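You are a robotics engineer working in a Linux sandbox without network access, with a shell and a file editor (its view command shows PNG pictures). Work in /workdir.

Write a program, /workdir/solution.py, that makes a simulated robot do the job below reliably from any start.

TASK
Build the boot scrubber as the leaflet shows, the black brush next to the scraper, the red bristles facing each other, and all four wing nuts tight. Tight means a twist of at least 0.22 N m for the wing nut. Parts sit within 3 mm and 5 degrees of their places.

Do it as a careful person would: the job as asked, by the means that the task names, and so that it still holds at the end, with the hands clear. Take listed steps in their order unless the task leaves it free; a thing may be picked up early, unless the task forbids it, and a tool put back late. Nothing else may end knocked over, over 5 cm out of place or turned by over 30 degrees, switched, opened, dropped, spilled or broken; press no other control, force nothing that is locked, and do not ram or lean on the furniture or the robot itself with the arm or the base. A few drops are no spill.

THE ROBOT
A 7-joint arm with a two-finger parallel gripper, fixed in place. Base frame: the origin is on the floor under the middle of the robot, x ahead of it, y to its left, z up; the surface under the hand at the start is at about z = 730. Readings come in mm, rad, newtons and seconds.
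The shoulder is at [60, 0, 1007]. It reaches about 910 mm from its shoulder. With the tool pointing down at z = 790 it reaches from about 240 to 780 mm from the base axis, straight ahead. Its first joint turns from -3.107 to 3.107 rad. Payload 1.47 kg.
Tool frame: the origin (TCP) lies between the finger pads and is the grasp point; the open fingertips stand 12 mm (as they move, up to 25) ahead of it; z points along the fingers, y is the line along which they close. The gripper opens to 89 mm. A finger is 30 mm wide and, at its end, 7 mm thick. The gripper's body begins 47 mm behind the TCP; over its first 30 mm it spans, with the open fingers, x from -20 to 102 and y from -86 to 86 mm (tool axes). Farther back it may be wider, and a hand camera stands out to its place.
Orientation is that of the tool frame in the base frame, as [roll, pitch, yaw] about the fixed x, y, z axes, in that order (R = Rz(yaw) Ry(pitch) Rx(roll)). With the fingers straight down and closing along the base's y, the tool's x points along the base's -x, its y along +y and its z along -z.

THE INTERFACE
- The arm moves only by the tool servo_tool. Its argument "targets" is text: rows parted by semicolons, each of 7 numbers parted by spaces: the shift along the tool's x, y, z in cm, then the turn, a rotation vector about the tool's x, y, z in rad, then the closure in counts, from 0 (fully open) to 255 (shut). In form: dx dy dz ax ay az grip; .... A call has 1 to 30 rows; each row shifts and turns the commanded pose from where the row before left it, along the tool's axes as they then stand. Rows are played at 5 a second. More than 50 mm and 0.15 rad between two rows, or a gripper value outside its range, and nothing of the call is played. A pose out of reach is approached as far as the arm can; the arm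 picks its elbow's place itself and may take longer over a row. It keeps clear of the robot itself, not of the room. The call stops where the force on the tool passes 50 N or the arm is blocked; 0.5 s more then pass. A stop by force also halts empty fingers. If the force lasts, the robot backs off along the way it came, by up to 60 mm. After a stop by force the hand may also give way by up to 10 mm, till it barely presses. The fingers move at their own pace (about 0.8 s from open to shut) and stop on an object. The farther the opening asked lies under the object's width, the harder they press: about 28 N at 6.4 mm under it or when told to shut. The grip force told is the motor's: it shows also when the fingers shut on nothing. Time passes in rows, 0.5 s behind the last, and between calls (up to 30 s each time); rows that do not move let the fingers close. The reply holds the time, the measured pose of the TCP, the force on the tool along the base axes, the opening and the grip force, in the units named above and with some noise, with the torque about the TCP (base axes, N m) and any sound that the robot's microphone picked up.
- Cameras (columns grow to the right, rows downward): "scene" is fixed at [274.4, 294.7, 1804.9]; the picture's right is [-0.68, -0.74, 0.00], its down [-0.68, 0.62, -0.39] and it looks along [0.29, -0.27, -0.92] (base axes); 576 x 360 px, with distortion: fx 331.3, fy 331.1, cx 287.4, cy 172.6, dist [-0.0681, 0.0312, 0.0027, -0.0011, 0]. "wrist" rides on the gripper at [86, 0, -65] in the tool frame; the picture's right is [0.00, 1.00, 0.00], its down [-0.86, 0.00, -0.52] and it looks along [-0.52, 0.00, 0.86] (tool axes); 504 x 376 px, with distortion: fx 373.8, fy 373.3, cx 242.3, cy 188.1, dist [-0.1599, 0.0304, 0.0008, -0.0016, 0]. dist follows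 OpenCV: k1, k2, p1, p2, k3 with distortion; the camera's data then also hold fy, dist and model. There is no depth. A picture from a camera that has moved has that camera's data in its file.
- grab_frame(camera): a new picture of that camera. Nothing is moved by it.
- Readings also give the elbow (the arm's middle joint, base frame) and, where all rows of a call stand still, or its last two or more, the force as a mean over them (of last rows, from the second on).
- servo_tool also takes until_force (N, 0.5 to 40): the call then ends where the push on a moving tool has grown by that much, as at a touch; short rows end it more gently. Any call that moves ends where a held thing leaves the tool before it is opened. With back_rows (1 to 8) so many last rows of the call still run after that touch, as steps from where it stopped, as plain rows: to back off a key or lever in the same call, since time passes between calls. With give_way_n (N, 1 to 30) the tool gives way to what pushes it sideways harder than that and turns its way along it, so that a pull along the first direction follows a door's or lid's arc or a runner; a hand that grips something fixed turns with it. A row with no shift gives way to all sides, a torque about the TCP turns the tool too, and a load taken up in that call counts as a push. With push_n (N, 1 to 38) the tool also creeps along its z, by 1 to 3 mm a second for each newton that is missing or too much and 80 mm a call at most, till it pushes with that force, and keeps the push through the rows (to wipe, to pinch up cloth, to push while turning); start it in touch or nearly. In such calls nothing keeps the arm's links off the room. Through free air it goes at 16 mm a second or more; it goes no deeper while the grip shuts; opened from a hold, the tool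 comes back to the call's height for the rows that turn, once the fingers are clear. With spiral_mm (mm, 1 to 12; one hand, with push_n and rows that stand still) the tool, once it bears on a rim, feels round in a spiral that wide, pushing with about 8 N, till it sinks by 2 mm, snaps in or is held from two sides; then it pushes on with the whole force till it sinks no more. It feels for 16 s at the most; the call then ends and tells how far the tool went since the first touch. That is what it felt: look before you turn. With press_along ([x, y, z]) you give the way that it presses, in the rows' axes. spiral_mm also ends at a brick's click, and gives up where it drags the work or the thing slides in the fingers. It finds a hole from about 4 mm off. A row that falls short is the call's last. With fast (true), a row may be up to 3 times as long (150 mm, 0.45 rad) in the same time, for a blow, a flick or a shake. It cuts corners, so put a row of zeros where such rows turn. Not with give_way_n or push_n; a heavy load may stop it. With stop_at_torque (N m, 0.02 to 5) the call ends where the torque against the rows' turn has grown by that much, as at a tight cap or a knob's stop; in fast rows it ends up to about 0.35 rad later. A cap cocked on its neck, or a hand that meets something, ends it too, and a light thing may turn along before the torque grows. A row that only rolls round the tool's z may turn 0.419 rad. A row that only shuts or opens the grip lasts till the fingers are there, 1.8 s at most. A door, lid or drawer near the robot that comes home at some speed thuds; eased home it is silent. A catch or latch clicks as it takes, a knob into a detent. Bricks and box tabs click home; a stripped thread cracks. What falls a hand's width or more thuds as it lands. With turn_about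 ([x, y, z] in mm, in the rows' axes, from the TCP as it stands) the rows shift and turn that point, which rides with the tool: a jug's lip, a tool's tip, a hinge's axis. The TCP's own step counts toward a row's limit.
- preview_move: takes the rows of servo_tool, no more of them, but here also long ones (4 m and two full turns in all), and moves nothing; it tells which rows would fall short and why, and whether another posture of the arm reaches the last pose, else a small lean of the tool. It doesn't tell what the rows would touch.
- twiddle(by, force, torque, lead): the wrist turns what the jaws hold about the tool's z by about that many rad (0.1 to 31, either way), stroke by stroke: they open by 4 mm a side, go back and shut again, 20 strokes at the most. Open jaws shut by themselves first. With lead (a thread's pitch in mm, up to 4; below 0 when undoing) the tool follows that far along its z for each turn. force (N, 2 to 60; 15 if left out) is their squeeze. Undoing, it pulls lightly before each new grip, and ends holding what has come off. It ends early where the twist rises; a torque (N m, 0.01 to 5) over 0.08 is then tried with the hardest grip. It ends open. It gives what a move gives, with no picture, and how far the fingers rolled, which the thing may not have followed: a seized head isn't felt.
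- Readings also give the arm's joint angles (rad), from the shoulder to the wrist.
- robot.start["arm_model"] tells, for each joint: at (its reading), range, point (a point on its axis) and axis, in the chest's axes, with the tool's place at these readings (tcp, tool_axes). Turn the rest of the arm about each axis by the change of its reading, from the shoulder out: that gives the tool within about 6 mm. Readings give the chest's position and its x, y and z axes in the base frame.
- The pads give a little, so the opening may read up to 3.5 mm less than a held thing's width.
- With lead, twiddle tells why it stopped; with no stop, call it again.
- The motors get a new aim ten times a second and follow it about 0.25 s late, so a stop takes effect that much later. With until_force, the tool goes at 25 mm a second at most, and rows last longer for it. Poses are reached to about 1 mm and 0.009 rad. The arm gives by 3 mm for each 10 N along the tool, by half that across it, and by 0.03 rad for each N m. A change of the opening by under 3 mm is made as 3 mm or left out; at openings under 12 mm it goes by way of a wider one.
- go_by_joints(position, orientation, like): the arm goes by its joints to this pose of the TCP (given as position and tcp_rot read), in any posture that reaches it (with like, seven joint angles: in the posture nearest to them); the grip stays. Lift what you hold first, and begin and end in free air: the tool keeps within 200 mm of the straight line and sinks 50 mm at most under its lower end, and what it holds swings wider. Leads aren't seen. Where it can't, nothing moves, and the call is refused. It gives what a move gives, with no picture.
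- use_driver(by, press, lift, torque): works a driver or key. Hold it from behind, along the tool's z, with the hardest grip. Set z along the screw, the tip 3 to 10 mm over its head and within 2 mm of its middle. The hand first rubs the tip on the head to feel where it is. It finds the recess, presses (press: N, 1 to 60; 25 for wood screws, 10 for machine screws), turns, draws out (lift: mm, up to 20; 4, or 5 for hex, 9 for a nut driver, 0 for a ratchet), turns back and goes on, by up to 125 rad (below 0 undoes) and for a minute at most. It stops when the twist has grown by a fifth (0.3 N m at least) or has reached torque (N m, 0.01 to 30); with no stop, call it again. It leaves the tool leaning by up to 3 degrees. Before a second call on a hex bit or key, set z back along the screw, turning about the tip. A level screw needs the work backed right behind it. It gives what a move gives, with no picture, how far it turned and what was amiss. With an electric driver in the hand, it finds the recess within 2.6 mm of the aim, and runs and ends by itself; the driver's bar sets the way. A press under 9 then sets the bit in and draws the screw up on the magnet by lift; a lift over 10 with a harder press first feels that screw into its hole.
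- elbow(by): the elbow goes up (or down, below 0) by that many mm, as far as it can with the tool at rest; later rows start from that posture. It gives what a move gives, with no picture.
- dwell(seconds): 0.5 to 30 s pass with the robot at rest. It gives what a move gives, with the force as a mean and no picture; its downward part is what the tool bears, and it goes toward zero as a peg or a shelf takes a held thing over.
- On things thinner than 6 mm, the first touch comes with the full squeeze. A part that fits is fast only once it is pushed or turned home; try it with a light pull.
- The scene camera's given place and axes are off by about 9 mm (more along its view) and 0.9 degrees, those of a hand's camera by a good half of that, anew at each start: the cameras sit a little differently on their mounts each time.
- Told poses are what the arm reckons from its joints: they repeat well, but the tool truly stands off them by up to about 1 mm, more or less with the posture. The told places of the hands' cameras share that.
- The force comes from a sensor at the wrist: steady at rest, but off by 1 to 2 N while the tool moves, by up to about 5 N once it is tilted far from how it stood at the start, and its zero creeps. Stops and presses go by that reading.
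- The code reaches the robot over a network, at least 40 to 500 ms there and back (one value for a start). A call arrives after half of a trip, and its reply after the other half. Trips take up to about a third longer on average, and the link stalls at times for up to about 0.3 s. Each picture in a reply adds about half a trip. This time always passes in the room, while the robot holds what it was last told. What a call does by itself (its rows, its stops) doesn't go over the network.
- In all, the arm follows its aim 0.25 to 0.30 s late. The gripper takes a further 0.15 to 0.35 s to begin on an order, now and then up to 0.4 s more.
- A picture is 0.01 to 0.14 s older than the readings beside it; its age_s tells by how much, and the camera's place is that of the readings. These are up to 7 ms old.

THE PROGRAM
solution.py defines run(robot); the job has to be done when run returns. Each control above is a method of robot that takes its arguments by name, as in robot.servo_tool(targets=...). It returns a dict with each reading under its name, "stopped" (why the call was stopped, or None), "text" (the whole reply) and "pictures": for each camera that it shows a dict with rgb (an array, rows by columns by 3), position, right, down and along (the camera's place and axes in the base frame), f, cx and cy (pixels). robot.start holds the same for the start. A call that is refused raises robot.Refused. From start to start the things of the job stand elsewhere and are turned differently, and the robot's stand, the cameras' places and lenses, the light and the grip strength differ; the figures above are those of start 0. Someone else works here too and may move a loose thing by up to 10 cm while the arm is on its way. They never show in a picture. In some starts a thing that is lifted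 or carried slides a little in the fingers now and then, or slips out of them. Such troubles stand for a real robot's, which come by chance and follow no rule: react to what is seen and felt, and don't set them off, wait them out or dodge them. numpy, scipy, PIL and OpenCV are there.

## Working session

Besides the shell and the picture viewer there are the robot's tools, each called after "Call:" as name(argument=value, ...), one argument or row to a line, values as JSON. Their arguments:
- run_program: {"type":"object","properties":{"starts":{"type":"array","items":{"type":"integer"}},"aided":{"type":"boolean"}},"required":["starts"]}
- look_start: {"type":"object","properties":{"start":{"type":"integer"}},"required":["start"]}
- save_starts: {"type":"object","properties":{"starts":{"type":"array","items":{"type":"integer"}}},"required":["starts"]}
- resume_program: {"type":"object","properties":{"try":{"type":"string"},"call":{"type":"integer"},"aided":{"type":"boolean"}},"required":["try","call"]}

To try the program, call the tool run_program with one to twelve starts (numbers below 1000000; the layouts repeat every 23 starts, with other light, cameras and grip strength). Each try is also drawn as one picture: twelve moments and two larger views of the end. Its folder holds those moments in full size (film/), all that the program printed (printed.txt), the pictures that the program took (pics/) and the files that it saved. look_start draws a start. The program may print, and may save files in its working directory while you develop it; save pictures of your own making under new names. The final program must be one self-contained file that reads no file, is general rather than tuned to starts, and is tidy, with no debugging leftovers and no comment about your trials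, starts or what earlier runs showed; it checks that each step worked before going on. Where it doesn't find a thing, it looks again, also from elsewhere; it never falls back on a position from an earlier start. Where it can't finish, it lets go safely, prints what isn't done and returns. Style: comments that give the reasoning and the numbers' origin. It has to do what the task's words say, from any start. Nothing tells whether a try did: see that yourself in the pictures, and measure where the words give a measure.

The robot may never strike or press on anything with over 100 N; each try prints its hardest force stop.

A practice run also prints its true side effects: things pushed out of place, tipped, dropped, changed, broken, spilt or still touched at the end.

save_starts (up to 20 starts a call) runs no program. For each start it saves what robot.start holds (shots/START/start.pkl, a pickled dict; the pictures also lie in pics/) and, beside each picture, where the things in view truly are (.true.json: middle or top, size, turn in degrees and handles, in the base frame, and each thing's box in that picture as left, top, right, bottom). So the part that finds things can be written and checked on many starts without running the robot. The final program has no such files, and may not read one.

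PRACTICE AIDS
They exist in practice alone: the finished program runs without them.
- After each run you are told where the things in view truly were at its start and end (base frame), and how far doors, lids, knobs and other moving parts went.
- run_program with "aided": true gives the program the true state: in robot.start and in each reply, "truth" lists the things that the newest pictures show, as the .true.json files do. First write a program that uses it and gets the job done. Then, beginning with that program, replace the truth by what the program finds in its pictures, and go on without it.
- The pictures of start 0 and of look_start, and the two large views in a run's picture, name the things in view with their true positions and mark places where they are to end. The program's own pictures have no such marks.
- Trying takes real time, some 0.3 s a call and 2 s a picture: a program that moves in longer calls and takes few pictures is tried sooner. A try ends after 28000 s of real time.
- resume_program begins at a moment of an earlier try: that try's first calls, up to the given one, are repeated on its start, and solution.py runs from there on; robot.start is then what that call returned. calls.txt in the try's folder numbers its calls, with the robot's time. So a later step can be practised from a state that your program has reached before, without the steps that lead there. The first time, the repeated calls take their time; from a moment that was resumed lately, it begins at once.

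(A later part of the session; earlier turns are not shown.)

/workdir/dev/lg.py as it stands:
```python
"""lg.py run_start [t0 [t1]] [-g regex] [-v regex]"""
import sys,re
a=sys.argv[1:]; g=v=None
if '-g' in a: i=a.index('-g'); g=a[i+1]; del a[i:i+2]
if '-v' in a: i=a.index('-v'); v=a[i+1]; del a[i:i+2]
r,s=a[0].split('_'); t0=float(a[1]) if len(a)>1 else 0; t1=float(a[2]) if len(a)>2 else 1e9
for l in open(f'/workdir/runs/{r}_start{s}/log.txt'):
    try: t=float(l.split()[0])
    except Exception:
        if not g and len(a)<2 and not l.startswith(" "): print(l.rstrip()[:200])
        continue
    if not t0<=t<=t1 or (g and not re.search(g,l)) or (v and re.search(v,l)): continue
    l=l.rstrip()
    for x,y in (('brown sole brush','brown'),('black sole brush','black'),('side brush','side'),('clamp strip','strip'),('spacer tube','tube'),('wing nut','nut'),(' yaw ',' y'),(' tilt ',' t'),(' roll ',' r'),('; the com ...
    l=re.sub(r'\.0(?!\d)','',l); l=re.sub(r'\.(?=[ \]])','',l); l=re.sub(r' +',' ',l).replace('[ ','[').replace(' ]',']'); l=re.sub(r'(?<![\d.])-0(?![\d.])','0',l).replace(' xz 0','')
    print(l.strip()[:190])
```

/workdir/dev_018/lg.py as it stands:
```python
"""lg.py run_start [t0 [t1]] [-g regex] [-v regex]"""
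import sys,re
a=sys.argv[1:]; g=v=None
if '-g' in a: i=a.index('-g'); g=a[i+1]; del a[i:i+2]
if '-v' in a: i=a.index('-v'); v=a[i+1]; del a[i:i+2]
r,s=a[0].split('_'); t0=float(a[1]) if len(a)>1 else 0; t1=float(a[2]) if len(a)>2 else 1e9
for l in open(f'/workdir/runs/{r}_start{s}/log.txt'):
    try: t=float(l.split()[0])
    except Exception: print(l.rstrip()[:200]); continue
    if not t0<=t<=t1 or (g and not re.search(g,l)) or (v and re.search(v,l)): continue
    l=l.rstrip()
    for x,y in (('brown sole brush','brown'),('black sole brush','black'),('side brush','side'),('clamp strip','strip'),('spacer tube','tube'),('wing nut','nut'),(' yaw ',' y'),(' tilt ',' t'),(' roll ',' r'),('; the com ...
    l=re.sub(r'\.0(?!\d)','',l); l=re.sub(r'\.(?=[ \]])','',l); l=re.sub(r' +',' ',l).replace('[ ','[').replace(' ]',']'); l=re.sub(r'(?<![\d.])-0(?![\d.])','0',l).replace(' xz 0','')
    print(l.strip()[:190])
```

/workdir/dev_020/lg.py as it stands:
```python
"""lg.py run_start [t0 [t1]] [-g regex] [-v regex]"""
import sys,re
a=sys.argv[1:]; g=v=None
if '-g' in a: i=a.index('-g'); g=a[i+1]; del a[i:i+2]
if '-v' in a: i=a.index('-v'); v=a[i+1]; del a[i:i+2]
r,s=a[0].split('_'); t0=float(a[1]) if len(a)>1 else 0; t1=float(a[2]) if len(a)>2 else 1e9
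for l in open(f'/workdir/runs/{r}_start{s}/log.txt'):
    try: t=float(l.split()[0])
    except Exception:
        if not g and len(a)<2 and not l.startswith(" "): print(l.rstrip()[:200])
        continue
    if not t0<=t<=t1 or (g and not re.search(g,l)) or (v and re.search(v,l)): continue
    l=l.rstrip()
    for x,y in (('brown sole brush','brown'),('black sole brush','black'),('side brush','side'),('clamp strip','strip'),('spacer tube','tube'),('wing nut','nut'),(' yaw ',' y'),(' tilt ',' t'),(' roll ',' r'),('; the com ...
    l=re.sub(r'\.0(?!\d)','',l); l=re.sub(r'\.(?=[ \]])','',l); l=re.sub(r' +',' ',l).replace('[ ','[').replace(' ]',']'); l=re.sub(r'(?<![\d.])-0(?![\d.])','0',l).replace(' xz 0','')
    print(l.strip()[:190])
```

Call:
run_program(
  starts=[116,119,121,122,124,125,127,128,130,131,137,135],
  aided=true,
)

```text
start 116: the program ran to its end; ended at 1420 s after 671 calls; force stops 0; side effects: none; picture: runs/027_start116/film.png
truly, at the start (base frame, mm): black sole brush middle [778.0, -359.0, 760.0], turned -90.0 degrees; brown sole brush middle [706.0, -359.0, 760.0], turned -90.0 degrees; brown sole brush middle [634.0, -359.0, 760.0], turned -90.0 degrees; mud scraper middle [573.0, -359.0, 766.0], turned -90.0 degrees; side brush middle [698.0, 288.0, 758.0], turned -90.0 degrees; clamp strip middle [698.0, 113.0, 751.0], turned -90.0 degrees; side brush middle [726.0, 206.0, 758.0], turned -90.0 degrees; clamp strip middle [698.0, -231.0, 751.0], turned -90.0 degrees; spacer tube middle [592.0, 359.0, 739.0], turned -7.0 degrees; spacer tube middle [459.0, 306.0, 739.0], turned -80.0 degrees; spacer tube middle [576.0, 223.0, 759.0], turned -116.0 degrees; spacer tube middle [465.0, 173.0, 748.0], turned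 -105.0 degrees; wing nut middle [477.0, -111.0, 738.0], turned -40.0 degrees; wing nut middle [445.0, -269.0, 738.0], turned -138.0 degrees; wing nut middle [454.0, -341.0, 738.0], turned 82.0 degrees; wing nut middle [500.0, -421.0, 749.0], turned -41.0 degrees
truly, at the end (base frame, mm): black sole brush middle [623.0, -59.0, 767.0], turned -90.0 degrees; brown sole brush middle [747.0, -59.0, 767.0], turned -90.0 degrees; brown sole brush middle [685.0, -59.0, 767.0], turned -90.0 degrees; mud scraper middle [575.0, -59.0, 773.0], turned -90.0 degrees; side brush middle [686.0, -137.0, 801.0], turned 90.0 degrees; clamp strip middle [686.0, 33.0, 819.0], turned -90.0 degrees; side brush middle [686.0, 19.0, 801.0], turned -90.0 degrees; clamp strip middle [685.0, -151.0, 819.0], turned -90.0 degrees; spacer tube middle [616.0, -151.0, 766.0], turned -107.0 degrees; spacer tube middle [752.0, -151.0, 766.0], turned 3.0 degrees; spacer tube middle [753.0, 33.0, 766.0], turned -148.0 degrees; spacer tube middle [617.0, 33.0, 766.0], turned -113.0 degrees; wing nut middle [617.0, 33.0, 831.0], turned 140.0 degrees; wing nut middle [617.0, -151.0, 831.0], turned -59.0 degrees; wing nut middle [753.0, 33.0, 831.0], turned 137.0 degrees; wing nut middle [753.0, -151.0, 831.0], turned 127.0 degrees
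The boot scrubber is built, and its four wing nuts are tight.

start 119: the program ran to its end; ended at 1425 s after 610 calls; force stops 0; side effects: none; picture: runs/027_start119/film.png
truly, at the start (base frame, mm): black sole brush middle [778.0, -409.0, 760.0], turned -90.0 degrees; brown sole brush middle [717.0, -386.0, 760.0], turned 96.0 degrees; brown sole brush middle [634.0, -409.0, 760.0], turned -90.0 degrees; mud scraper middle [573.0, -409.0, 766.0], turned -90.0 degrees; side brush middle [698.0, 237.0, 758.0], turned -90.0 degrees; clamp strip middle [698.0, 63.0, 751.0], turned -90.0 degrees; side brush middle [698.0, 145.0, 758.0], turned -90.0 degrees; clamp strip middle [698.0, -281.0, 751.0], turned -90.0 degrees; spacer tube middle [461.0, 194.0, 739.0], turned 85.0 degrees; spacer tube middle [553.0, 308.0, 739.0], turned -179.0 degrees; spacer tube middle [504.0, 14.0, 759.0], turned 167.0 degrees; spacer tube middle [454.0, 13.0, 748.0], turned 78.0 degrees; wing nut middle [460.0, -162.0, 738.0], turned 134.0 degrees; wing nut middle [498.0, -323.0, 749.0], turned 175.0 degrees; wing nut middle [488.0, -377.0, 741.0], turned 83.0 degrees; wing nut middle [496.0, -458.0, 749.0], turned 127.0 degrees
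truly, at the end (base frame, mm): black sole brush middle [623.0, -108.0, 767.0], turned -90.0 degrees; brown sole brush middle [747.0, -108.0, 767.0], turned 90.0 degrees; brown sole brush middle [685.0, -109.0, 767.0], turned -90.0 degrees; mud scraper middle [575.0, -108.0, 773.0], turned -90.0 degrees; side brush middle [686.0, -188.0, 801.0], turned 90.0 degrees; clamp strip middle [686.0, -16.0, 819.0], turned 90.0 degrees; side brush middle [686.0, -31.0, 801.0], turned -90.0 degrees; clamp strip middle [686.0, -201.0, 819.0], turned -90.0 degrees; spacer tube middle [753.0, -17.0, 766.0], turned 66.0 degrees; spacer tube middle [753.0, -201.0, 766.0], turned 14.0 degrees; spacer tube middle [617.0, -201.0, 766.0], turned 143.0 degrees; wing nut middle [617.0, -17.0, 831.0], turned 140.0 degrees; wing nut middle [617.0, -201.0, 831.0], turned 121.0 degrees; wing nut middle [753.0, -201.0, 831.0], turned 92.0 degrees; scrubber base middle [673.0, -109.0, 788.0], turned -90.0 degrees; boot scrubber job board middle [653.0, -109.0, 742.0], turned -90.0 degrees
The boot scrubber is built, and its four wing nuts are tight.

start 121: the program ran to its end; ended at 1363 s after 697 calls; force stops 0; side effects: none; picture: runs/027_start121/film.png
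truly, at the start (base frame, mm): black sole brush middle [779.0, -393.0, 760.0], turned -87.0 degrees; brown sole brush middle [706.0, -359.0, 760.0], turned -90.0 degrees; brown sole brush middle [634.0, -359.0, 760.0], turned -90.0 degrees; mud scraper middle [573.0, -359.0, 766.0], turned -90.0 degrees; side brush middle [698.0, 288.0, 758.0], turned -90.0 degrees; clamp strip middle [698.0, 113.0, 751.0], turned -90.0 degrees; side brush middle [698.0, 196.0, 758.0], turned -90.0 degrees; clamp strip middle [698.0, -231.0, 751.0], turned -90.0 degrees; spacer tube middle [546.0, 257.0, 759.0], turned -147.0 degrees; spacer tube middle [466.0, 264.0, 739.0], turned 75.0 degrees; spacer tube middle [483.0, -14.0, 748.0], turned 45.0 degrees; spacer tube middle [456.0, 85.0, 748.0], turned 48.0 degrees; wing nut middle [472.0, -199.0, 738.0], turned -180.0 degrees; wing nut middle [458.0, -316.0, 738.0], turned 80.0 degrees; wing nut middle [466.0, -359.0, 738.0], turned 1.0 degrees; wing nut middle [518.0, -418.0, 751.0], turned -90.0 degrees
truly, at the end (base frame, mm): black sole brush middle [623.0, -58.0, 767.0], turned -90.0 degrees; brown sole brush middle [747.0, -58.0, 767.0], turned -90.0 degrees; brown sole brush middle [685.0, -58.0, 767.0], turned -90.0 degrees; mud scraper middle [575.0, -58.0, 773.0], turned -90.0 degrees; side brush middle [686.0, -137.0, 801.0], turned 90.0 degrees; clamp strip middle [686.0, 33.0, 819.0], turned -90.0 degrees; side brush middle [686.0, 20.0, 801.0], turned -90.0 degrees; clamp strip middle [686.0, -151.0, 819.0], turned -90.0 degrees; spacer tube middle [753.0, 33.0, 766.0], turned -166.0 degrees; spacer tube middle [752.0, -151.0, 766.0], turned -80.0 degrees; spacer tube middle [617.0, -150.0, 766.0], turned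 30.0 degrees; spacer tube middle [618.0, 33.0, 766.0], turned 32.0 degrees; wing nut middle [617.0, 33.0, 831.0], turned 138.0 degrees; wing nut middle [753.0, 33.0, 831.0], turned 136.0 degrees; wing nut middle [753.0, -151.0, 831.0], turned 125.0 degrees; wing nut middle [617.0, -151.0, 831.0], turned -53.0 degrees
The boot scrubber is built, and its four wing nuts are tight.

start 122: the program ran to its end; ended at 1242 s after 609 calls; force stops 0; side effects: none; picture: runs/027_start122/film.png
truly, at the start (base frame, mm): black sole brush middle [820.0, -226.0, 759.0], turned 134.0 degrees; brown sole brush middle [706.0, -259.0, 760.0], turned -90.0 degrees; brown sole brush middle [634.0, -259.0, 760.0], turned -90.0 degrees; mud scraper middle [573.0, -259.0, 766.0], turned -90.0 degrees; side brush middle [698.0, 388.0, 758.0], turned -90.0 degrees; clamp strip middle [698.0, 213.0, 751.0], turned -90.0 degrees; side brush middle [698.0, 296.0, 758.0], turned -90.0 degrees; clamp strip middle [698.0, -131.0, 751.0], turned -90.0 degrees; spacer tube middle [562.0, 462.0, 739.0], turned 6.0 degrees; spacer tube middle [578.0, 337.0, 759.0], turned 58.0 degrees; spacer tube middle [443.0, 261.0, 748.0], turned 3.0 degrees; spacer tube middle [494.0, 324.0, 759.0], turned 109.0 degrees; wing nut middle [424.0, -123.0, 738.0], turned 158.0 degrees; wing nut middle [477.0, -143.0, 738.0], turned -100.0 degrees; wing nut middle [460.0, -233.0, 738.0], turned 150.0 degrees; wing nut middle [465.0, -293.0, 738.0], turned -154.0 degrees
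truly, at the end (base frame, mm): black sole brush middle [623.0, 41.0, 767.0], turned 90.0 degrees; brown sole brush middle [747.0, 41.0, 767.0], turned 90.0 degrees; brown sole brush middle [685.0, 41.0, 767.0], turned -90.0 degrees; mud scraper middle [575.0, 41.0, 773.0], turned -90.0 degrees; side brush middle [685.0, -37.0, 801.0], turned 90.0 degrees; clamp strip middle [686.0, 134.0, 819.0], turned -90.0 degrees; side brush middle [685.0, 119.0, 801.0], turned -90.0 degrees; clamp strip middle [686.0, -50.0, 820.0], turned -90.0 degrees; spacer tube middle [753.0, 133.0, 766.0], turned -36.0 degrees; spacer tube middle [753.0, -51.0, 766.0], turned 41.0 degrees; spacer tube middle [617.0, 133.0, 766.0], turned -6.0 degrees; spacer tube middle [617.0, -51.0, 766.0], turned 70.0 degrees; wing nut middle [617.0, -51.0, 832.0], turned 91.0 degrees; wing nut middle [753.0, -51.0, 832.0], turned 87.0 degrees; wing nut middle [617.0, 133.0, 831.0], turned 149.0 degrees; wing nut middle [753.0, 133.0, 831.0], turned 151.0 degrees
The boot scrubber is built, and its four wing nuts are tight.

start 124: the program ran to its end; ended at 1275 s after 576 calls; force stops 0; side effects: none; picture: runs/027_start124/film.png
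truly, at the start (base frame, mm): black sole brush middle [799.0, -347.0, 760.0], turned 53.0 degrees; brown sole brush middle [706.0, -309.0, 760.0], turned -90.0 degrees; brown sole brush middle [634.0, -309.0, 760.0], turned -90.0 degrees; mud scraper middle [573.0, -309.0, 766.0], turned -90.0 degrees; side brush middle [698.0, 337.0, 758.0], turned -90.0 degrees; clamp strip middle [698.0, 163.0, 751.0], turned -90.0 degrees; side brush middle [698.0, 245.0, 758.0], turned -90.0 degrees; clamp strip middle [698.0, -181.0, 751.0], turned -90.0 degrees; spacer tube middle [511.0, 332.0, 759.0], turned 81.0 degrees; spacer tube middle [460.0, 258.0, 748.0], turned -136.0 degrees; spacer tube middle [459.0, 127.0, 748.0], turned -85.0 degrees; wing nut middle [434.0, -181.0, 738.0], turned -173.0 degrees; wing nut middle [470.0, -266.0, 738.0], turned 123.0 degrees; wing nut middle [433.0, -337.0, 738.0], turned -35.0 degrees; wing nut middle [518.0, -368.0, 751.0], turned -90.0 degrees; duster middle [583.0, -550.0, 747.0], its own corners [[651.0, -650.0, 731.0], [566.0, -633.0, 752.0], [517.0, -435.0, 731.0], [656.0, -569.0, 749.0]], 33% lying open
truly, at the end (base frame, mm): black sole brush middle [623.0, -9.0, 767.0], turned 90.0 degrees; brown sole brush middle [747.0, -9.0, 767.0], turned -90.0 degrees; brown sole brush middle [685.0, -9.0, 767.0], turned -90.0 degrees; mud scraper middle [574.0, -9.0, 773.0], turned -90.0 degrees; side brush middle [685.0, -87.0, 801.0], turned 90.0 degrees; clamp strip middle [685.0, 83.0, 819.0], turned -90.0 degrees; side brush middle [686.0, 69.0, 801.0], turned -90.0 degrees; clamp strip middle [685.0, -101.0, 819.0], turned -90.0 degrees; spacer tube middle [753.0, 83.0, 766.0], turned 57.0 degrees; spacer tube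 middle [752.0, -101.0, 766.0], turned 140.0 degrees; spacer tube middle [617.0, -101.0, 766.0], turned -176.0 degrees; spacer tube middle [617.0, 83.0, 766.0], turned -102.0 degrees; wing nut middle [617.0, 83.0, 831.0], turned 157.0 degrees; wing nut middle [753.0, 83.0, 831.0], turned 137.0 degrees; wing nut middle [753.0, -101.0, 831.0], turned 122.0 degrees; wing nut middle [617.0, -101.0, 831.0], turned -57.0 degrees
The boot scrubber is built, and its four wing nuts are tight.

start 125: the program ran to its end; ended at 1156 s after 559 calls; force stops 0; side effects: none; picture: runs/027_start125/film.png
truly, at the start (base frame, mm): black sole brush middle [790.0, -349.0, 760.0], turned 64.0 degrees; brown sole brush middle [706.0, -359.0, 760.0], turned -90.0 degrees; brown sole brush middle [634.0, -359.0, 760.0], turned -90.0 degrees; mud scraper middle [573.0, -359.0, 766.0], turned -90.0 degrees; side brush middle [718.0, 304.0, 758.0], turned 90.0 degrees; clamp strip middle [698.0, 113.0, 751.0], turned -90.0 degrees; side brush middle [698.0, 195.0, 758.0], turned -90.0 degrees; clamp strip middle [698.0, -231.0, 751.0], turned -90.0 degrees; spacer tube middle [503.0, 284.0, 759.0], turned 157.0 degrees; spacer tube middle [550.0, 249.0, 759.0], turned 173.0 degrees; spacer tube middle [457.0, -23.0, 748.0], turned 108.0 degrees; spacer tube middle [429.0, 181.0, 748.0], turned 152.0 degrees; wing nut middle [507.0, -166.0, 749.0], turned 17.0 degrees; wing nut middle [449.0, -267.0, 738.0], turned 115.0 degrees; wing nut middle [509.0, -323.0, 749.0], turned -140.0 degrees; wing nut middle [429.0, -388.0, 738.0], turned 5.0 degrees
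truly, at the end (base frame, mm): black sole brush middle [624.0, -59.0, 767.0], turned 90.0 degrees; brown sole brush middle [748.0, -59.0, 767.0], turned -90.0 degrees; brown sole brush middle [686.0, -59.0, 767.0], turned 90.0 degrees; mud scraper middle [575.0, -59.0, 773.0], turned -90.0 degrees; side brush middle [685.0, -137.0, 801.0], turned 90.0 degrees; clamp strip middle [686.0, 33.0, 819.0], turned -90.0 degrees; side brush middle [686.0, 19.0, 801.0], turned -90.0 degrees; clamp strip middle [686.0, -151.0, 819.0], turned -91.0 degrees; spacer tube middle [753.0, -151.0, 766.0], turned 111.0 degrees; spacer tube middle [617.0, -151.0, 766.0], turned 131.0 degrees; wing nut middle [617.0, 33.0, 831.0], turned 138.0 degrees; wing nut middle [617.0, -151.0, 831.0], turned 126.0 degrees; wing nut middle [753.0, -151.0, 831.0], turned 123.0 degrees; wing nut middle [753.0, 33.0, 831.0], turned 140.0 degrees; scrubber base middle [673.0, -59.0, 788.0], turned -90.0 degrees; boot scrubber job board middle [653.0, -59.0, 742.0], turned -90.0 degrees
The boot scrubber is built, and its four wing nuts are tight.

start 127: the program ran to its end; ended at 1246 s after 576 calls; force stops 0; side effects: none; picture: runs/027_start127/film.png
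truly, at the start (base frame, mm): black sole brush middle [812.0, -343.0, 760.0], turned -89.0 degrees; brown sole brush middle [706.0, -359.0, 760.0], turned -90.0 degrees; brown sole brush middle [634.0, -359.0, 760.0], turned -90.0 degrees; mud scraper middle [573.0, -359.0, 766.0], turned -90.0 degrees; side brush middle [707.0, 313.0, 758.0], turned -97.0 degrees; clamp strip middle [698.0, 113.0, 751.0], turned -90.0 degrees; side brush middle [698.0, 196.0, 758.0], turned -90.0 degrees; clamp strip middle [698.0, -231.0, 751.0], turned -90.0 degrees; spacer tube middle [565.0, 287.0, 759.0], turned 103.0 degrees; spacer tube middle [557.0, 355.0, 739.0], turned 10.0 degrees; spacer tube middle [530.0, 54.0, 759.0], turned -34.0 degrees; spacer tube middle [512.0, -8.0, 759.0], turned -122.0 degrees; wing nut middle [507.0, -137.0, 749.0], turned 141.0 degrees; wing nut middle [444.0, -218.0, 738.0], turned 61.0 degrees; wing nut middle [518.0, -350.0, 751.0], turned -90.0 degrees; wing nut middle [482.0, -396.0, 739.0], turned -173.0 degrees
truly, at the end (base frame, mm): black sole brush middle [624.0, -58.0, 767.0], turned -90.0 degrees; brown sole brush middle [748.0, -58.0, 767.0], turned -90.0 degrees; brown sole brush middle [686.0, -58.0, 767.0], turned 90.0 degrees; mud scraper middle [575.0, -58.0, 773.0], turned -90.0 degrees; side brush middle [686.0, -137.0, 801.0], turned 90.0 degrees; clamp strip middle [686.0, 33.0, 819.0], turned -90.0 degrees; side brush middle [686.0, 19.0, 801.0], turned -90.0 degrees; clamp strip middle [685.0, -150.0, 819.0], turned -90.0 degrees; spacer tube middle [753.0, -150.0, 766.0], turned -113.0 degrees; spacer tube middle [617.0, -151.0, 766.0], turned -85.0 degrees; spacer tube middle [617.0, 33.0, 766.0], turned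 -116.0 degrees; wing nut middle [753.0, 33.0, 831.0], turned 140.0 degrees; wing nut middle [617.0, 33.0, 831.0], turned 136.0 degrees; wing nut middle [617.0, -151.0, 831.0], turned -59.0 degrees; wing nut middle [753.0, -151.0, 831.0], turned 125.0 degrees; scrubber base middle [673.0, -59.0, 788.0], turned -90.0 degrees
The boot scrubber is built, and its four wing nuts are tight.

start 128: the program ran to its end; ended at 1244 s after 610 calls; force stops 0; side effects: none; picture: runs/027_start128/film.png
truly, at the start (base frame, mm): black sole brush middle [764.0, -349.0, 760.0], turned -85.0 degrees; brown sole brush middle [706.0, -359.0, 760.0], turned -90.0 degrees; brown sole brush middle [634.0, -359.0, 760.0], turned -90.0 degrees; mud scraper middle [573.0, -359.0, 766.0], turned -90.0 degrees; side brush middle [698.0, 288.0, 758.0], turned -90.0 degrees; clamp strip middle [698.0, 113.0, 751.0], turned -90.0 degrees; side brush middle [698.0, 196.0, 758.0], turned -90.0 degrees; clamp strip middle [698.0, -231.0, 751.0], turned -90.0 degrees; spacer tube middle [517.0, 359.0, 739.0], turned -168.0 degrees; spacer tube middle [576.0, 310.0, 759.0], turned -68.0 degrees; spacer tube middle [455.0, 55.0, 739.0], turned -101.0 degrees; spacer tube middle [465.0, -17.0, 748.0], turned 173.0 degrees; wing nut middle [508.0, -248.0, 749.0], turned -136.0 degrees; wing nut middle [418.0, -262.0, 738.0], turned 54.0 degrees; wing nut middle [444.0, -355.0, 738.0], turned 53.0 degrees; wing nut middle [530.0, -386.0, 749.0], turned 81.0 degrees
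truly, at the end (base frame, mm): black sole brush middle [623.0, -58.0, 767.0], turned -90.0 degrees; brown sole brush middle [747.0, -59.0, 767.0], turned -90.0 degrees; brown sole brush middle [685.0, -59.0, 767.0], turned 90.0 degrees; mud scraper middle [574.0, -59.0, 773.0], turned -90.0 degrees; side brush middle [686.0, -137.0, 801.0], turned 90.0 degrees; clamp strip middle [686.0, 34.0, 819.0], turned -90.0 degrees; side brush middle [686.0, 19.0, 801.0], turned -90.0 degrees; clamp strip middle [686.0, -150.0, 819.0], turned -90.0 degrees; spacer tube middle [753.0, -151.0, 766.0], turned -52.0 degrees; spacer tube middle [617.0, 33.0, 766.0], turned -83.0 degrees; spacer tube middle [753.0, 33.0, 766.0], turned -40.0 degrees; spacer tube middle [617.0, -150.0, 766.0], turned 151.0 degrees; wing nut middle [617.0, 33.0, 831.0], turned 137.0 degrees; wing nut middle [617.0, -151.0, 831.0], turned -54.0 degrees; wing nut middle [753.0, 33.0, 831.0], turned 139.0 degrees; wing nut middle [753.0, -151.0, 831.0], turned 120.0 degrees
The boot scrubber is built, and its four wing nuts are tight.

start 130: the program ran to its end; ended at 1221 s after 564 calls; force stops 0; side effects: none; picture: runs/027_start130/film.png
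truly, at the start (base frame, mm): black sole brush middle [801.0, -343.0, 760.0], turned -2.0 degrees; brown sole brush middle [706.0, -359.0, 760.0], turned -90.0 degrees; brown sole brush middle [634.0, -359.0, 760.0], turned -90.0 degrees; mud scraper middle [573.0, -359.0, 766.0], turned -90.0 degrees; side brush middle [719.0, 300.0, 758.0], turned 68.0 degrees; clamp strip middle [698.0, 113.0, 751.0], turned -90.0 degrees; side brush middle [698.0, 196.0, 758.0], turned -90.0 degrees; clamp strip middle [698.0, -231.0, 751.0], turned -90.0 degrees; spacer tube middle [516.0, 329.0, 759.0], turned -76.0 degrees; spacer tube middle [577.0, 312.0, 759.0], turned 102.0 degrees; spacer tube middle [504.0, 93.0, 759.0], turned 147.0 degrees; spacer tube middle [509.0, 40.0, 759.0], turned -96.0 degrees; wing nut middle [469.0, -196.0, 738.0], turned -58.0 degrees; wing nut middle [430.0, -268.0, 738.0], turned 26.0 degrees; wing nut middle [504.0, -283.0, 749.0], turned 71.0 degrees; wing nut middle [482.0, -404.0, 739.0], turned -5.0 degrees
truly, at the end (base frame, mm): black sole brush middle [624.0, -59.0, 767.0], turned -90.0 degrees; brown sole brush middle [748.0, -59.0, 767.0], turned -90.0 degrees; brown sole brush middle [686.0, -58.0, 767.0], turned -90.0 degrees; mud scraper middle [575.0, -59.0, 773.0], turned -90.0 degrees; side brush middle [686.0, -137.0, 801.0], turned 90.0 degrees; clamp strip middle [686.0, 34.0, 819.0], turned -90.0 degrees; side brush middle [686.0, 19.0, 801.0], turned -90.0 degrees; clamp strip middle [685.0, -151.0, 819.0], turned -90.0 degrees; spacer tube middle [617.0, -151.0, 766.0], turned -131.0 degrees; spacer tube middle [753.0, -151.0, 766.0], turned 47.0 degrees; spacer tube middle [754.0, 33.0, 766.0], turned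 138.0 degrees; spacer tube middle [617.0, 33.0, 766.0], turned -126.0 degrees; wing nut middle [617.0, 33.0, 831.0], turned -43.0 degrees; wing nut middle [617.0, -151.0, 831.0], turned 119.0 degrees; wing nut middle [753.0, 33.0, 831.0], turned 136.0 degrees; wing nut middle [753.0, -151.0, 831.0], turned 124.0 degrees
The boot scrubber is built, and its four wing nuts are tight.

start 131: the program ran to its end; ended at 571 s after 280 calls; force stops 0; side effects: none; picture: runs/027_start131/film.png
truly, at the start (base frame, mm): black sole brush middle [784.0, -338.0, 760.0], turned 118.0 degrees; brown sole brush middle [706.0, -359.0, 760.0], turned -90.0 degrees; brown sole brush middle [634.0, -359.0, 760.0], turned -90.0 degrees; mud scraper middle [573.0, -359.0, 766.0], turned -90.0 degrees; side brush middle [698.0, 287.0, 758.0], turned -90.0 degrees; clamp strip middle [698.0, 113.0, 751.0], turned -90.0 degrees; side brush middle [698.0, 195.0, 758.0], turned -90.0 degrees; clamp strip middle [698.0, -231.0, 751.0], turned -90.0 degrees; spacer tube middle [535.0, 321.0, 759.0], turned 88.0 degrees; spacer tube middle [483.0, 275.0, 748.0], turned -65.0 degrees; spacer tube middle [580.0, 189.0, 759.0], turned -143.0 degrees; spacer tube middle [451.0, 83.0, 748.0], turned 100.0 degrees; wing nut middle [486.0, -158.0, 739.0], turned 39.0 degrees; wing nut middle [420.0, -251.0, 738.0], turned 116.0 degrees; wing nut middle [424.0, -347.0, 738.0], turned 31.0 degrees; wing nut middle [423.0, -419.0, 738.0], turned -30.0 degrees
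truly, at the end (base frame, mm): black sole brush middle [620.0, -59.0, 768.0], turned 90.0 degrees; brown sole brush middle [748.0, -59.0, 767.0], turned -90.0 degrees; brown sole brush middle [686.0, -59.0, 767.0], turned -90.0 degrees; mud scraper middle [573.0, -359.0, 766.0], turned -90.0 degrees; side brush middle [698.0, 287.0, 758.0], turned -90.0 degrees; clamp strip middle [698.0, 113.0, 751.0], turned -90.0 degrees; side brush middle [698.0, 195.0, 758.0], turned -90.0 degrees; clamp strip middle [698.0, -230.0, 751.0], turned -89.0 degrees; spacer tube middle [535.0, 321.0, 759.0], turned 88.0 degrees; spacer tube middle [483.0, 275.0, 748.0], turned -65.0 degrees; spacer tube middle [580.0, 189.0, 759.0], turned -143.0 degrees; spacer tube middle [451.0, 83.0, 748.0], turned 100.0 degrees; wing nut middle [486.0, -158.0, 739.0], turned 39.0 degrees; wing nut middle [420.0, -251.0, 738.0], turned 116.0 degrees; wing nut middle [424.0, -347.0, 738.0], turned 31.0 degrees; wing nut middle [423.0, -419.0, 738.0], turned -30.0 degrees
Not finished: a black sole brush could not be built in. Not built in: 1 x black sole brush, 1 x scraper, 4 x spacer tube, 2 x side brush, 2 x clamp strip, 4 x wing nut.

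start 137: the program ran to its end; ended at 1428 s after 657 calls; force stops 0; side effects: none; picture: runs/027_start137/film.png
truly, at the start (base frame, mm): black sole brush middle [787.0, -329.0, 760.0], turned 93.0 degrees; brown sole brush middle [706.0, -359.0, 760.0], turned -90.0 degrees; brown sole brush middle [634.0, -359.0, 760.0], turned -90.0 degrees; mud scraper middle [573.0, -359.0, 766.0], turned -90.0 degrees; side brush middle [698.0, 287.0, 758.0], turned -90.0 degrees; clamp strip middle [698.0, 113.0, 751.0], turned -90.0 degrees; side brush middle [698.0, 195.0, 758.0], turned -90.0 degrees; clamp strip middle [698.0, -231.0, 751.0], turned -90.0 degrees; spacer tube middle [569.0, 361.0, 739.0], turned 4.0 degrees; spacer tube middle [504.0, 284.0, 759.0], turned 14.0 degrees; spacer tube middle [504.0, 6.0, 759.0], turned -14.0 degrees; spacer tube middle [473.0, 135.0, 748.0], turned -163.0 degrees; wing nut middle [421.0, -175.0, 738.0], turned 134.0 degrees; wing nut middle [465.0, -246.0, 738.0], turned -9.0 degrees; wing nut middle [456.0, -310.0, 738.0], turned -12.0 degrees; wing nut middle [476.0, -395.0, 738.0], turned -96.0 degrees
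truly, at the end (base frame, mm): black sole brush middle [624.0, -59.0, 767.0], turned -90.0 degrees; brown sole brush middle [748.0, -59.0, 767.0], turned -90.0 degrees; brown sole brush middle [686.0, -59.0, 767.0], turned -90.0 degrees; mud scraper middle [575.0, -58.0, 773.0], turned -90.0 degrees; side brush middle [685.0, -138.0, 801.0], turned 90.0 degrees; clamp strip middle [686.0, 33.0, 819.0], turned -90.0 degrees; side brush middle [686.0, 19.0, 801.0], turned -90.0 degrees; clamp strip middle [685.0, -151.0, 819.0], turned -90.0 degrees; spacer tube middle [753.0, -151.0, 766.0], turned -169.0 degrees; spacer tube middle [753.0, 33.0, 766.0], turned -19.0 degrees; spacer tube middle [617.0, -151.0, 766.0], turned -32.0 degrees; spacer tube middle [617.0, 33.0, 766.0], turned -179.0 degrees; wing nut middle [617.0, -151.0, 831.0], turned -53.0 degrees; wing nut middle [753.0, -151.0, 831.0], turned -52.0 degrees; wing nut middle [617.0, 33.0, 831.0], turned -37.0 degrees; wing nut middle [753.0, 33.0, 831.0], turned 141.0 degrees
The boot scrubber is built, and its four wing nuts are tight.

start 135: the program ran to its end; ended at 1148 s after 582 calls; force stops 0; side effects: none; picture: runs/027_start135/film.png
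truly, at the start (base frame, mm): black sole brush middle [778.0, -309.0, 760.0], turned -90.0 degrees; brown sole brush middle [706.0, -309.0, 760.0], turned -90.0 degrees; brown sole brush middle [634.0, -309.0, 760.0], turned -90.0 degrees; mud scraper middle [573.0, -309.0, 766.0], turned -90.0 degrees; side brush middle [698.0, 338.0, 758.0], turned -90.0 degrees; clamp strip middle [698.0, 163.0, 751.0], turned -90.0 degrees; side brush middle [698.0, 246.0, 758.0], turned -90.0 degrees; clamp strip middle [698.0, -181.0, 751.0], turned -90.0 degrees; spacer tube middle [548.0, 407.0, 739.0], turned 1.0 degrees; spacer tube middle [533.0, 290.0, 759.0], turned -90.0 degrees; spacer tube middle [568.0, 249.0, 759.0], turned 27.0 degrees; spacer tube middle [519.0, 119.0, 759.0], turned 37.0 degrees; wing nut middle [547.0, -184.0, 749.0], turned 18.0 degrees; wing nut middle [518.0, -232.0, 751.0], turned -90.0 degrees; wing nut middle [436.0, -255.0, 738.0], turned -137.0 degrees; wing nut middle [506.0, -366.0, 749.0], turned -21.0 degrees
truly, at the end (base frame, mm): black sole brush middle [623.0, -9.0, 767.0], turned -90.0 degrees; brown sole brush middle [747.0, -8.0, 767.0], turned -90.0 degrees; brown sole brush middle [685.0, -8.0, 767.0], turned 90.0 degrees; mud scraper middle [575.0, -8.0, 773.0], turned -90.0 degrees; side brush middle [686.0, -87.0, 801.0], turned 90.0 degrees; clamp strip middle [686.0, 83.0, 819.0], turned -90.0 degrees; side brush middle [686.0, 70.0, 801.0], turned -90.0 degrees; clamp strip middle [685.0, -101.0, 819.0], turned -90.0 degrees; spacer tube middle [753.0, -100.0, 766.0], turned -88.0 degrees; spacer tube middle [618.0, -101.0, 766.0], turned -119.0 degrees; spacer tube middle [753.0, 83.0, 766.0], turned 8.0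 degrees; spacer tube middle [617.0, 83.0, 766.0], turned 36.0 degrees; wing nut middle [753.0, 83.0, 831.0], turned 137.0 degrees; wing nut middle [617.0, 83.0, 831.0], turned -28.0 degrees; wing nut middle [617.0, -101.0, 831.0], turned 126.0 degrees; wing nut middle [753.0, -101.0, 831.0], turned 122.0 degrees
The boot scrubber is built, and its four wing nuts are tight.
```

```bash
cd /workdir/dev; python3 lg.py 027_131 108 330; for s in 116 119 121 122 124 125 127 128 130 137 135; do echo == $s; python3 lg.py 027_$s -g 'TROUBLE|SOUND|DOUBT|NOT|shove|spiral|base ch'; done
```

```text
110.5 lowered [0 -0.6 -4.5] drop -6.11 f [0.1 0.2 -0.6]
118.2 pressed 0 0.8 f [-0.1 -0.4 0.6]
118.2 fetch black [784.8 -339.7 760.8] y118 t0 call 53
124.8 seen 15 black [784.6 -339.7 760.9] y118 t0 [0.99 0.99] | [784 -338 760] y118 t0
131.4 seen 16 black [784.8 -340 761.1] y118 t0 [0.99 1] | [784 -338 760] y118 t0
137.2 seen 17 black [785.3 -340.3 760.9] y118 t0 [0.99 0.99] | [784 -338 760] y118 t0
137.2 plan final y-62 t20 r0 w 40 58 cost 34.4 -> [624.1 -60.5 748.6] y-90 t20 r0
143.8 grip 40 off [0.5 -0.6 -0.9] f [-0.1 -0.2 -0.1]
146.2 TROUBLE a move was stopped (row 5: the held thing left the tool)
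151.1 found black [703.4 -314.3 760.6] y128 t0 0.79 | [705 -317 761] y128 t98
151.1 fetch black [703.4 -314.3 760.6] y128 t0 call 70
154.7 seen 19 black [705.9 -317.3 760.5] y128 t0 [0.72 0.72] | [705 -317 761] y128 t98
161.4 seen 20 black [706.4 -318.1 760.6] y128 t0 [0.7 0.68] | [705 -317 761] y128 t98
161.4 plan final y-52 t10 r0 w 40 58 cost 10 -> [624.1 -60.5 748.6] y-90 t10 r0
168 grip 38.1 off [0 0 -0.7] f [-0.2 -0.6 2.1]
172.5 in hand 21 DOUBT [0 0 0] [68 0.33 0.32] w 38.1 black [624 -60.4 881.3] y90 t0 | [623 -59 882] y90 t90
179.6 lowered [0.5 0.4 4] drop 3.48 f [0.1 0 -0.7]
187.5 astray [4.2 0.7 0.3] [0 0 0.7] 11 {'until_force': 10} True
187.5 pressed 0 3.2 f [0 0 0.7]
187.5 TROUBLE it does not sit in its place
189.1 astray [4 0.7 1.5] [1 -0.1 2] 1 {} False
190.6 astray [2.4 1 0.1] [0.1 -0.1 -0.6] 3 {} False
202.7 base checked 0.93 [-0.1 0 0 0 0 0]
202.7 fetch black [624.6 -60.1 771.6] y90 t0 call 95
213.4 seen 26 black [624 -64 783.3] y90 t9 xz 9 [0.85 0.84] | [621 -59 768] y90 t98
218.8 seen 27 black [623 -63.2 778.5] y91 t6 xz 5 [0.74 0.68] | [621 -59 768] y90 t98
224.2 seen 28 black [622.1 -63 785] y90 t5 xz -2 [0.7 0.71] | [621 -59 768] y90 t98
229.7 seen 29 black [622.1 -62.3 785.6] y90 t4 xz -3 [0.69 0.66] | [621 -59 768] y90 t98
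236.4 seen 30 black [622.2 -62.8 782] y91 t3 xz 2 [0.72 0.73] | [621 -59 768] y90 t98
242.2 TROUBLE its pose would not settle
244.1 fetch black [622.2 -62.8 782] y91 t3 xz 2 call 119
250 seen 33 black [619.5 -61 772.4] y90 t21 [0.83 0.89] | [621 -59 768] y90 t98
250 TROUBLE the hand cannot get at it
250 fetch black [619.5 -61 772.4] y90 t21 call 123
259 seen 35 black [619.2 -59.8 770.7] y90 t22 [0.89 0.88] | [621 -59 768] y90 t98
259 TROUBLE the hand cannot get at it
259 fetch black [619.2 -59.8 770.7] y90 t22 call 127
262.2 seen 36 black [619.2 -60.5 770.6] y90 t23 [0.88 0.88] | [621 -59 768] y90 t98
262.2 TROUBLE the hand cannot get at it
262.2 fetch black [619.2 -60.5 770.6] y90 t23 call 129
271.6 seen 38 black [619.4 -59.6 772.9] y90 t22 xz -2 [0.9 0.9] | [621 -59 768] y90 t98
271.6 TROUBLE the hand cannot get at it
271.6 fetch black [619.4 -59.6 772.9] y90 t22 xz -2 call 133
278.9 seen 40 black [623 -60.4 767.8] y91 t0 [0.61 0.68] | [621 -59 768] y90 t98
285.2 seen 41 black [619.5 -61.5 771.2] y90 t21 xz 1 [0.8 0.71] | [621 -59 768] y90 t98
285.2 TROUBLE the hand cannot get at it
288.3 fetch black [619.5 -61.5 771.2] y90 t21 xz 1 call 141
297.7 seen 43 black [621 -60.5 767.7] y90 t0 [0.64 0.7] | [621 -59 768] y90 t98
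304.6 seen 44 black [624.1 -59.5 767.6] y90 t0 [0.61 0.64] | [621 -59 768] y90 t98
308.2 plan final y90 t10 r0 w 40 50 cost 77.5 -> [624.1 -60.5 748.6] y-90 t10 r0
313 grip 38.1 off [-0.2 -0.6 0.2] f [0.3 -0.1 0.3]
320.1 in hand 45 DOUBT [0 0 0] [68 0.39 0.39] w 38.1 black [623.9 -60.7 900.2] y-90 t0 | [623 -59 896] y-90 t90
329.1 astray [0.5 -0.5 3.4] [-1.9 -0.3 5.3] 2 {'until_force': 14} False
329.1 lowered [0.5 -0.5 4.4] drop 0 f [-1.9 -0.3 5.3]
== 116
128.3 TROUBLE no clear way was found
297.2 SOUND ['heard: thud']
298 TROUBLE a move was stopped (the held thing left the tool)
469.1 TROUBLE a move was stopped (row 5: the held thing left the tool)
480 TROUBLE the fingers met something
644 in hand 64 DOUBT [0 0 0] [114 0.34 0.39] w 14.8 nut [445.7 -38 869.5] y80 t89 xz 17 | [450 -39 870] y63 t101
1217.1 SOUND ['heard: thud']
1219.1 TROUBLE a move was stopped (the held thing left the tool)
== 119
137.7 in hand 17 DOUBT [0 0 0] [] w 33.9 black [389 -287.8 881] y150 t0 | [388 -289 875] y-30 t11
== 121
47.4 TROUBLE it is not where it was
136.1 SOUND ['heard: thud']
137.9 TROUBLE a move was stopped (the held thing left the tool)
862.6 SOUND ['heard: thud']
864.7 TROUBLE a move was stopped (row 7: the held thing left the tool)
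882.2 in hand 72 DOUBT [0 0 0] [112 0.23 0.37] w 16.5 nut [447.5 -258.1 868.8] y61 t93 xz 2 | [452 -260 869] y40 t90
910 SOUND ['heard: thud']
911.6 TROUBLE a move was stopped (the held thing left the tool)
== 122
119.1 TROUBLE it is not where it was
138.8 TROUBLE no clear way was found
203.9 in hand 26 DOUBT [0 0 0] [130 0.48 0.52] w 3.8 scraper [576.5 41.8 885.5] y90 t0 | [576 40 886] y-90 t0
1009.7 in hand 78 DOUBT [0 0 0] [118 0.17 0.32] w 14.7 nut [449.4 -197.8 869.9] y66 t90 xz 1 | [454 -200 870] y97 t93
== 124
130.5 in hand 17 DOUBT [0 0 0] [] w 34.3 black [402.9 -88.4 880.3] y173 t0 | [401 -90 876] y173 t11
844.9 in hand 63 DOUBT [0 0 0] [128 0.29 0.42] w 32.3 nut [448.5 -188 869.3] y63 t90 xz 2 | [450 -194 869] y86 t98
== 125
135.8 in hand 18 DOUBT [0 0 0] [] w 34.8 black [404.1 -157.2 880.5] y144 t0 | [402 -159 876] y144 t9
== 127
149 in hand 18 DOUBT [0 0 0] [] w 33.9 black [371.9 -318.4 880.5] y131 t0 | [374 -319 875] y-49 t12
1008.6 in hand 68 DOUBT [0 0 0] [114 0.31 0.3] w 14.3 nut [446.8 -279.4 869.5] y-135 t88 xz 19 | [452 -283 870] y80 t102
== 128
745.2 TROUBLE it is not where it was
== 130
979.6 in hand 65 DOUBT [0 0 0] [112 0.18 0.19] w 15.3 nut [448.5 -277.6 869.6] y57 t88 xz 20 | [452 -282 870] y26 t99
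== 137
129.3 TROUBLE no clear way was found
341.1 in hand 38 DOUBT [0 0 0] [48 0.43 0.48] w 18.4 tube [448.3 238.9 900.3] y-116 t180 | [449 240 899] y-137 t0
714.8 in hand 60 DOUBT [0 0 0] [112 0.2 0.39] w 15.1 nut [448.2 -180.4 869.5] y-110 t91 | [453 -180 869] y43 t92
741 SOUND ['heard: thud']
743.2 TROUBLE a move was stopped (row 8: the held thing left the tool)
985.1 TROUBLE a move was stopped (row 5: the held thing left the tool)
== 135
405.5 TROUBLE a move was stopped (row 5: the held thing left the tool)
```

```bash
cd /workdir/dev; cat see.py; cat dv.py; python3 see.py -s 1.5 -c 2 -r 027_131:18,19,20,21
```

```text
"""see.py [-s scale] run:n,n ..."""
from dv import *
import sys
a=sys.argv[1:]; sc=1; nc=3; raw=False
while a[0].startswith('-'):
    if a[0]=='-s': sc=float(a[1]); a=a[2:]
    elif a[0]=='-c': nc=int(a[1]); a=a[2:]
    elif a[0]=='-r': raw=True; a=a[1:]
ims=[]
for x in a:
    run,ns=x.split(':')
    run=glob.glob(f'/workdir/runs/{run.split("_")[0]}_start{run.split("_")[1]}')[0].split('/')[-1]
    for n in ns.split(','):
        v=lv(run,int(n)); ims.append(lab(draw(v,[] if raw else v.parts,sc),x.split(':')[0]+':'+n))
sheet(ims,min(nc,len(ims)))
import glob
for _f in sorted(glob.glob('/workdir/dev/p[1-9]_*.py')): exec(compile(open(_f).read(),_f,'exec'))
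import pickle,glob,re
np.set_printoptions(precision=2,suppress=True,linewidth=200)
MT=pickle.load(open('/workdir/dev/mounts.pkl','rb'))
def ld(run,n):
    f=glob.glob(f'/workdir/runs/{run}*')[0] if '_' not in run else f'/workdir/runs/{run}'
    d=pickle.load(open(f'{f}/{n}.pkl','rb')); m,bal,B=MT[f[-7:]]; v=View(d['pictures']['wrist'],d['pose'][2],m,bal); v.d=d; v.B=B@shift(z=5); return v
def fingers(w):
    t=23.63-55+np.sqrt(55**2-(w/2-8.92)**2); h=w/2
    return [b for s in(-1,1) for b in (box((-13.8,13.8),(s*h,s*(h+2)),(t-.6,t-42)),box((-15,15),(s*(h+2),s*(h+8)),(t,t-46)),box((-13,13),(s*(h+8),s*(h+14)),(t-15,t-70)))]
def dimfit(items,shape,D,free,reaches=(8,5,3,2,2),prior=np.ones(6)*1e-2,spacing=1.5):
    """items: [pose, views]; shape(D)-> list of (material,[corner arrays])"""
    for reach in reaches:
        C=[]
        for i,(T,V) in enumerate(items):
            for v in V:
                bl=[(f,v.tool) for f in fingers(v.opening)]
                for gi,(mat,cs) in enumerate(shape(D)):
                    sol=[Solid(c,spacing) for c in cs]; ids,P,N=outline(v,sol,T,bl)
                    if len(P)==0: continue
                    E,st=find_edges(v,mat,v.project(carry(T,P)),N,reach); k=st>(.12 if mat in('light','shade') else .35)
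                    if k.sum()<3: continue
                    ids=ids[k]; n0=np.cumsum([0]+[len(q.corners) for q in sol])
                    C.append((i,v,gi,np.array([n0[a]+sol[a].ends[0][b] for a,b in ids]),np.array([n0[a]+sol[a].ends[1][b] for a,b in ids]),np.array([sol[a].ends[2][b] for a,b in ids]),N[k],E[k]))
        nf=len(free) if reach<=5 else 0; z0=np.r_[[D[k] for k in free[:nf]],np.zeros(6*len(items))]
        def res(z):
            S=[np.vstack(cs) for m,cs in shape(dict(D,**dict(zip(free,z[:nf]))))]; Ts=[nudged(it[0],z[nf+6*i:nf+6*i+6]*[1,1,1,.03,.03,.03]) for i,it in enumerate(items)]
            return np.concatenate([((v.project(carry(Ts[i],S[g][a]+f*(S[g][b]-S[g][a])))-E)*N).sum(1) for i,v,g,a,b,f,N,E in C]+[(z[:nf]-z0[:nf])*.3,z[nf:]*np.tile(prior,len(items))])
        r=least_squares(res,z0,loss='cauchy',f_scale=reach/5,max_nfev=15); z=r.x; D.update(zip(free,z[:nf]))
        for i,it in enumerate(items): it[0]=nudged(it[0],z[nf+6*i:nf+6*i+6]*[1,1,1,.03,.03,.03])
    print({k:round(float(v),2) for k,v in D.items()},'med',np.median(abs(r.fun)))
    for T,V in items: print('  ',T[:3,3],'x',T[:3,0],'z',T[:3,2])
def crop(v,T,groups,size=300,r=None,gam=.7):
    pts=np.vstack([v.project(carry(T,s.corners)) for g in groups for s in g]); lo,hi=pts.min(0).clip(0,v.size),pts.max(0).clip(0,v.size); c=(lo+hi)/2; r=r or (hi-lo).max()/2+8; sc=size/2/r
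    M=np.array([[sc,0,-sc*(c[0]-r)],[0,sc,-sc*(c[1]-r)]]); im=cv2.warpAffine(v.rgb,M,(size,size),flags=cv2.INTER_CUBIC); im=(255*(im.clip(0,255)/255.)**gam).astype(np.uint8)
    for g in groups:
        _,P,_=outline(v,g,T)
        if len(P):
            for u in v.project(carry(T,P))*sc+M[:,2]: cv2.circle(im,tuple(map(int,u*16)),14,(255,0,255),-1,cv2.LINE_AA,4)
    return im
def sheet(ims,nc=6):
    ims=list(ims)
    while len(ims)%nc: ims.append(ims[0]*0)
    cv2.imwrite('/workdir/pics/t.png',np.vstack([np.hstack(ims[i:i+nc]) for i in range(0,len(ims),nc)])[:,:,::-1])
def show(items,shape,D,size=300):
    G=[[Solid(c,1.5) for c in cs] for m,cs in shape(D)]
    return [crop(v,T,G,size) for T,V in items for v in V]
def B3(xs,ys,zs): return np.array(list(itertools.product(xs,ys,zs)),float)
def CY(r,zs,x=0,y=0): return np.array([p for z in zs for p in ring(r,z,x,y)])
def ortho(v,T,xs,ys,z,s=10,grid=5,gam=.6,norm=True):
    """top view in frame T at height z; x to the right, y up"""
    gx=np.arange(xs[0],xs[1],1/s); gy=np.arange(ys[1],ys[0],-1/s); P=np.stack([*np.meshgrid(gx,gy),np.full((len(gy),len(gx)),float(z))],-1)
    u=np.float32(v.project(carry(T,P))); im=cv2.remap(v.rgb,u[...,0],u[...,1],cv2.INTER_CUBIC).clip(0,255)
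    if norm: im=im*255/max(60,np.percentile(im,99))
    im=np.ascontiguousarray((255*(im.clip(0,255)/255)**gam).astype(np.uint8))
    for x in np.arange(np.ceil(xs[0]/grid)*grid,xs[1],grid):
        for y in np.arange(np.ceil(ys[0]/grid)*grid,ys[1],grid): cv2.circle(im,(int((x-xs[0])*s),int((ys[1]-y)*s)),1,(255,255,0),-1)
        if x%(2*grid)==0: cv2.putText(im,'%d'%x,(int((x-xs[0])*s)-8,10),0,.35,(255,0,0),1)
    for y in np.arange(np.ceil(ys[0]/grid/2)*grid*2,ys[1],grid*2): cv2.putText(im,'%d'%y,(0,int((ys[1]-y)*s)+3),0,.35,(255,0,0),1)
    return im
def draw(v,parts,sc=1,gam=.75,blk=True):
    im=cv2.resize((255*(v.rgb.clip(0,255)/255)**gam).astype(np.uint8),None,fx=sc,fy=sc,interpolation=cv2.INTER_CUBIC)
    for p in parts:
        for f in (p.kind.features_in_hand if getattr(p,'held',0) else p.kind.features):
            P,_=outline(v,f,p.T,finger_bodies(v.tool,v.opening) if blk else ())
            if len(P):
                for u in (v.project(carry(p.T,P))+.5)*sc-.5: cv2.circle(im,tuple(map(int,u*16)),10,(255,0,255),-1,cv2.LINE_AA,4)
    return im
def desc(p):
    t=np.degrees(np.arccos(np.clip(p.T[2,2],-1,1)))
    return f"{p.kind.name} {p.middle.round(1)} yaw {heading(p.T):.0f} tilt {t:.0f} xz {np.degrees(np.arcsin(p.T[2,0])):.0f} v {np.round(getattr(p,'value',0),2)}"
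KN={k.name:k for k in KINDS}
def lv(run,n):
    f=f'/workdir/runs/{run}'; d=pickle.load(open(f'{f}/v{n:03d}.pkl','rb'))
    try: m,bal,B=pickle.load(open(f'{f}/calibration.pkl','rb'))
    except Exception: m,bal,B=d['mount'],d['balance'],None
    v=View(d['picture'],d['opening'],m,bal); v.truth=d['truth']; v.B=B; v.n=n; v.parts=[]
    try:
        for name,T,held in pickle.load(open(f'{f}/n{n:03d}.pkl','rb')):
            p=Part(KN[name],T); p.held=held; v.parts.append(p)
    except FileNotFoundError: pass
    return v
def lab(im,t): im=np.ascontiguousarray(im); cv2.putText(im,str(t),(4,14),0,.5,(255,255,0),1,cv2.LINE_AA); return im
```

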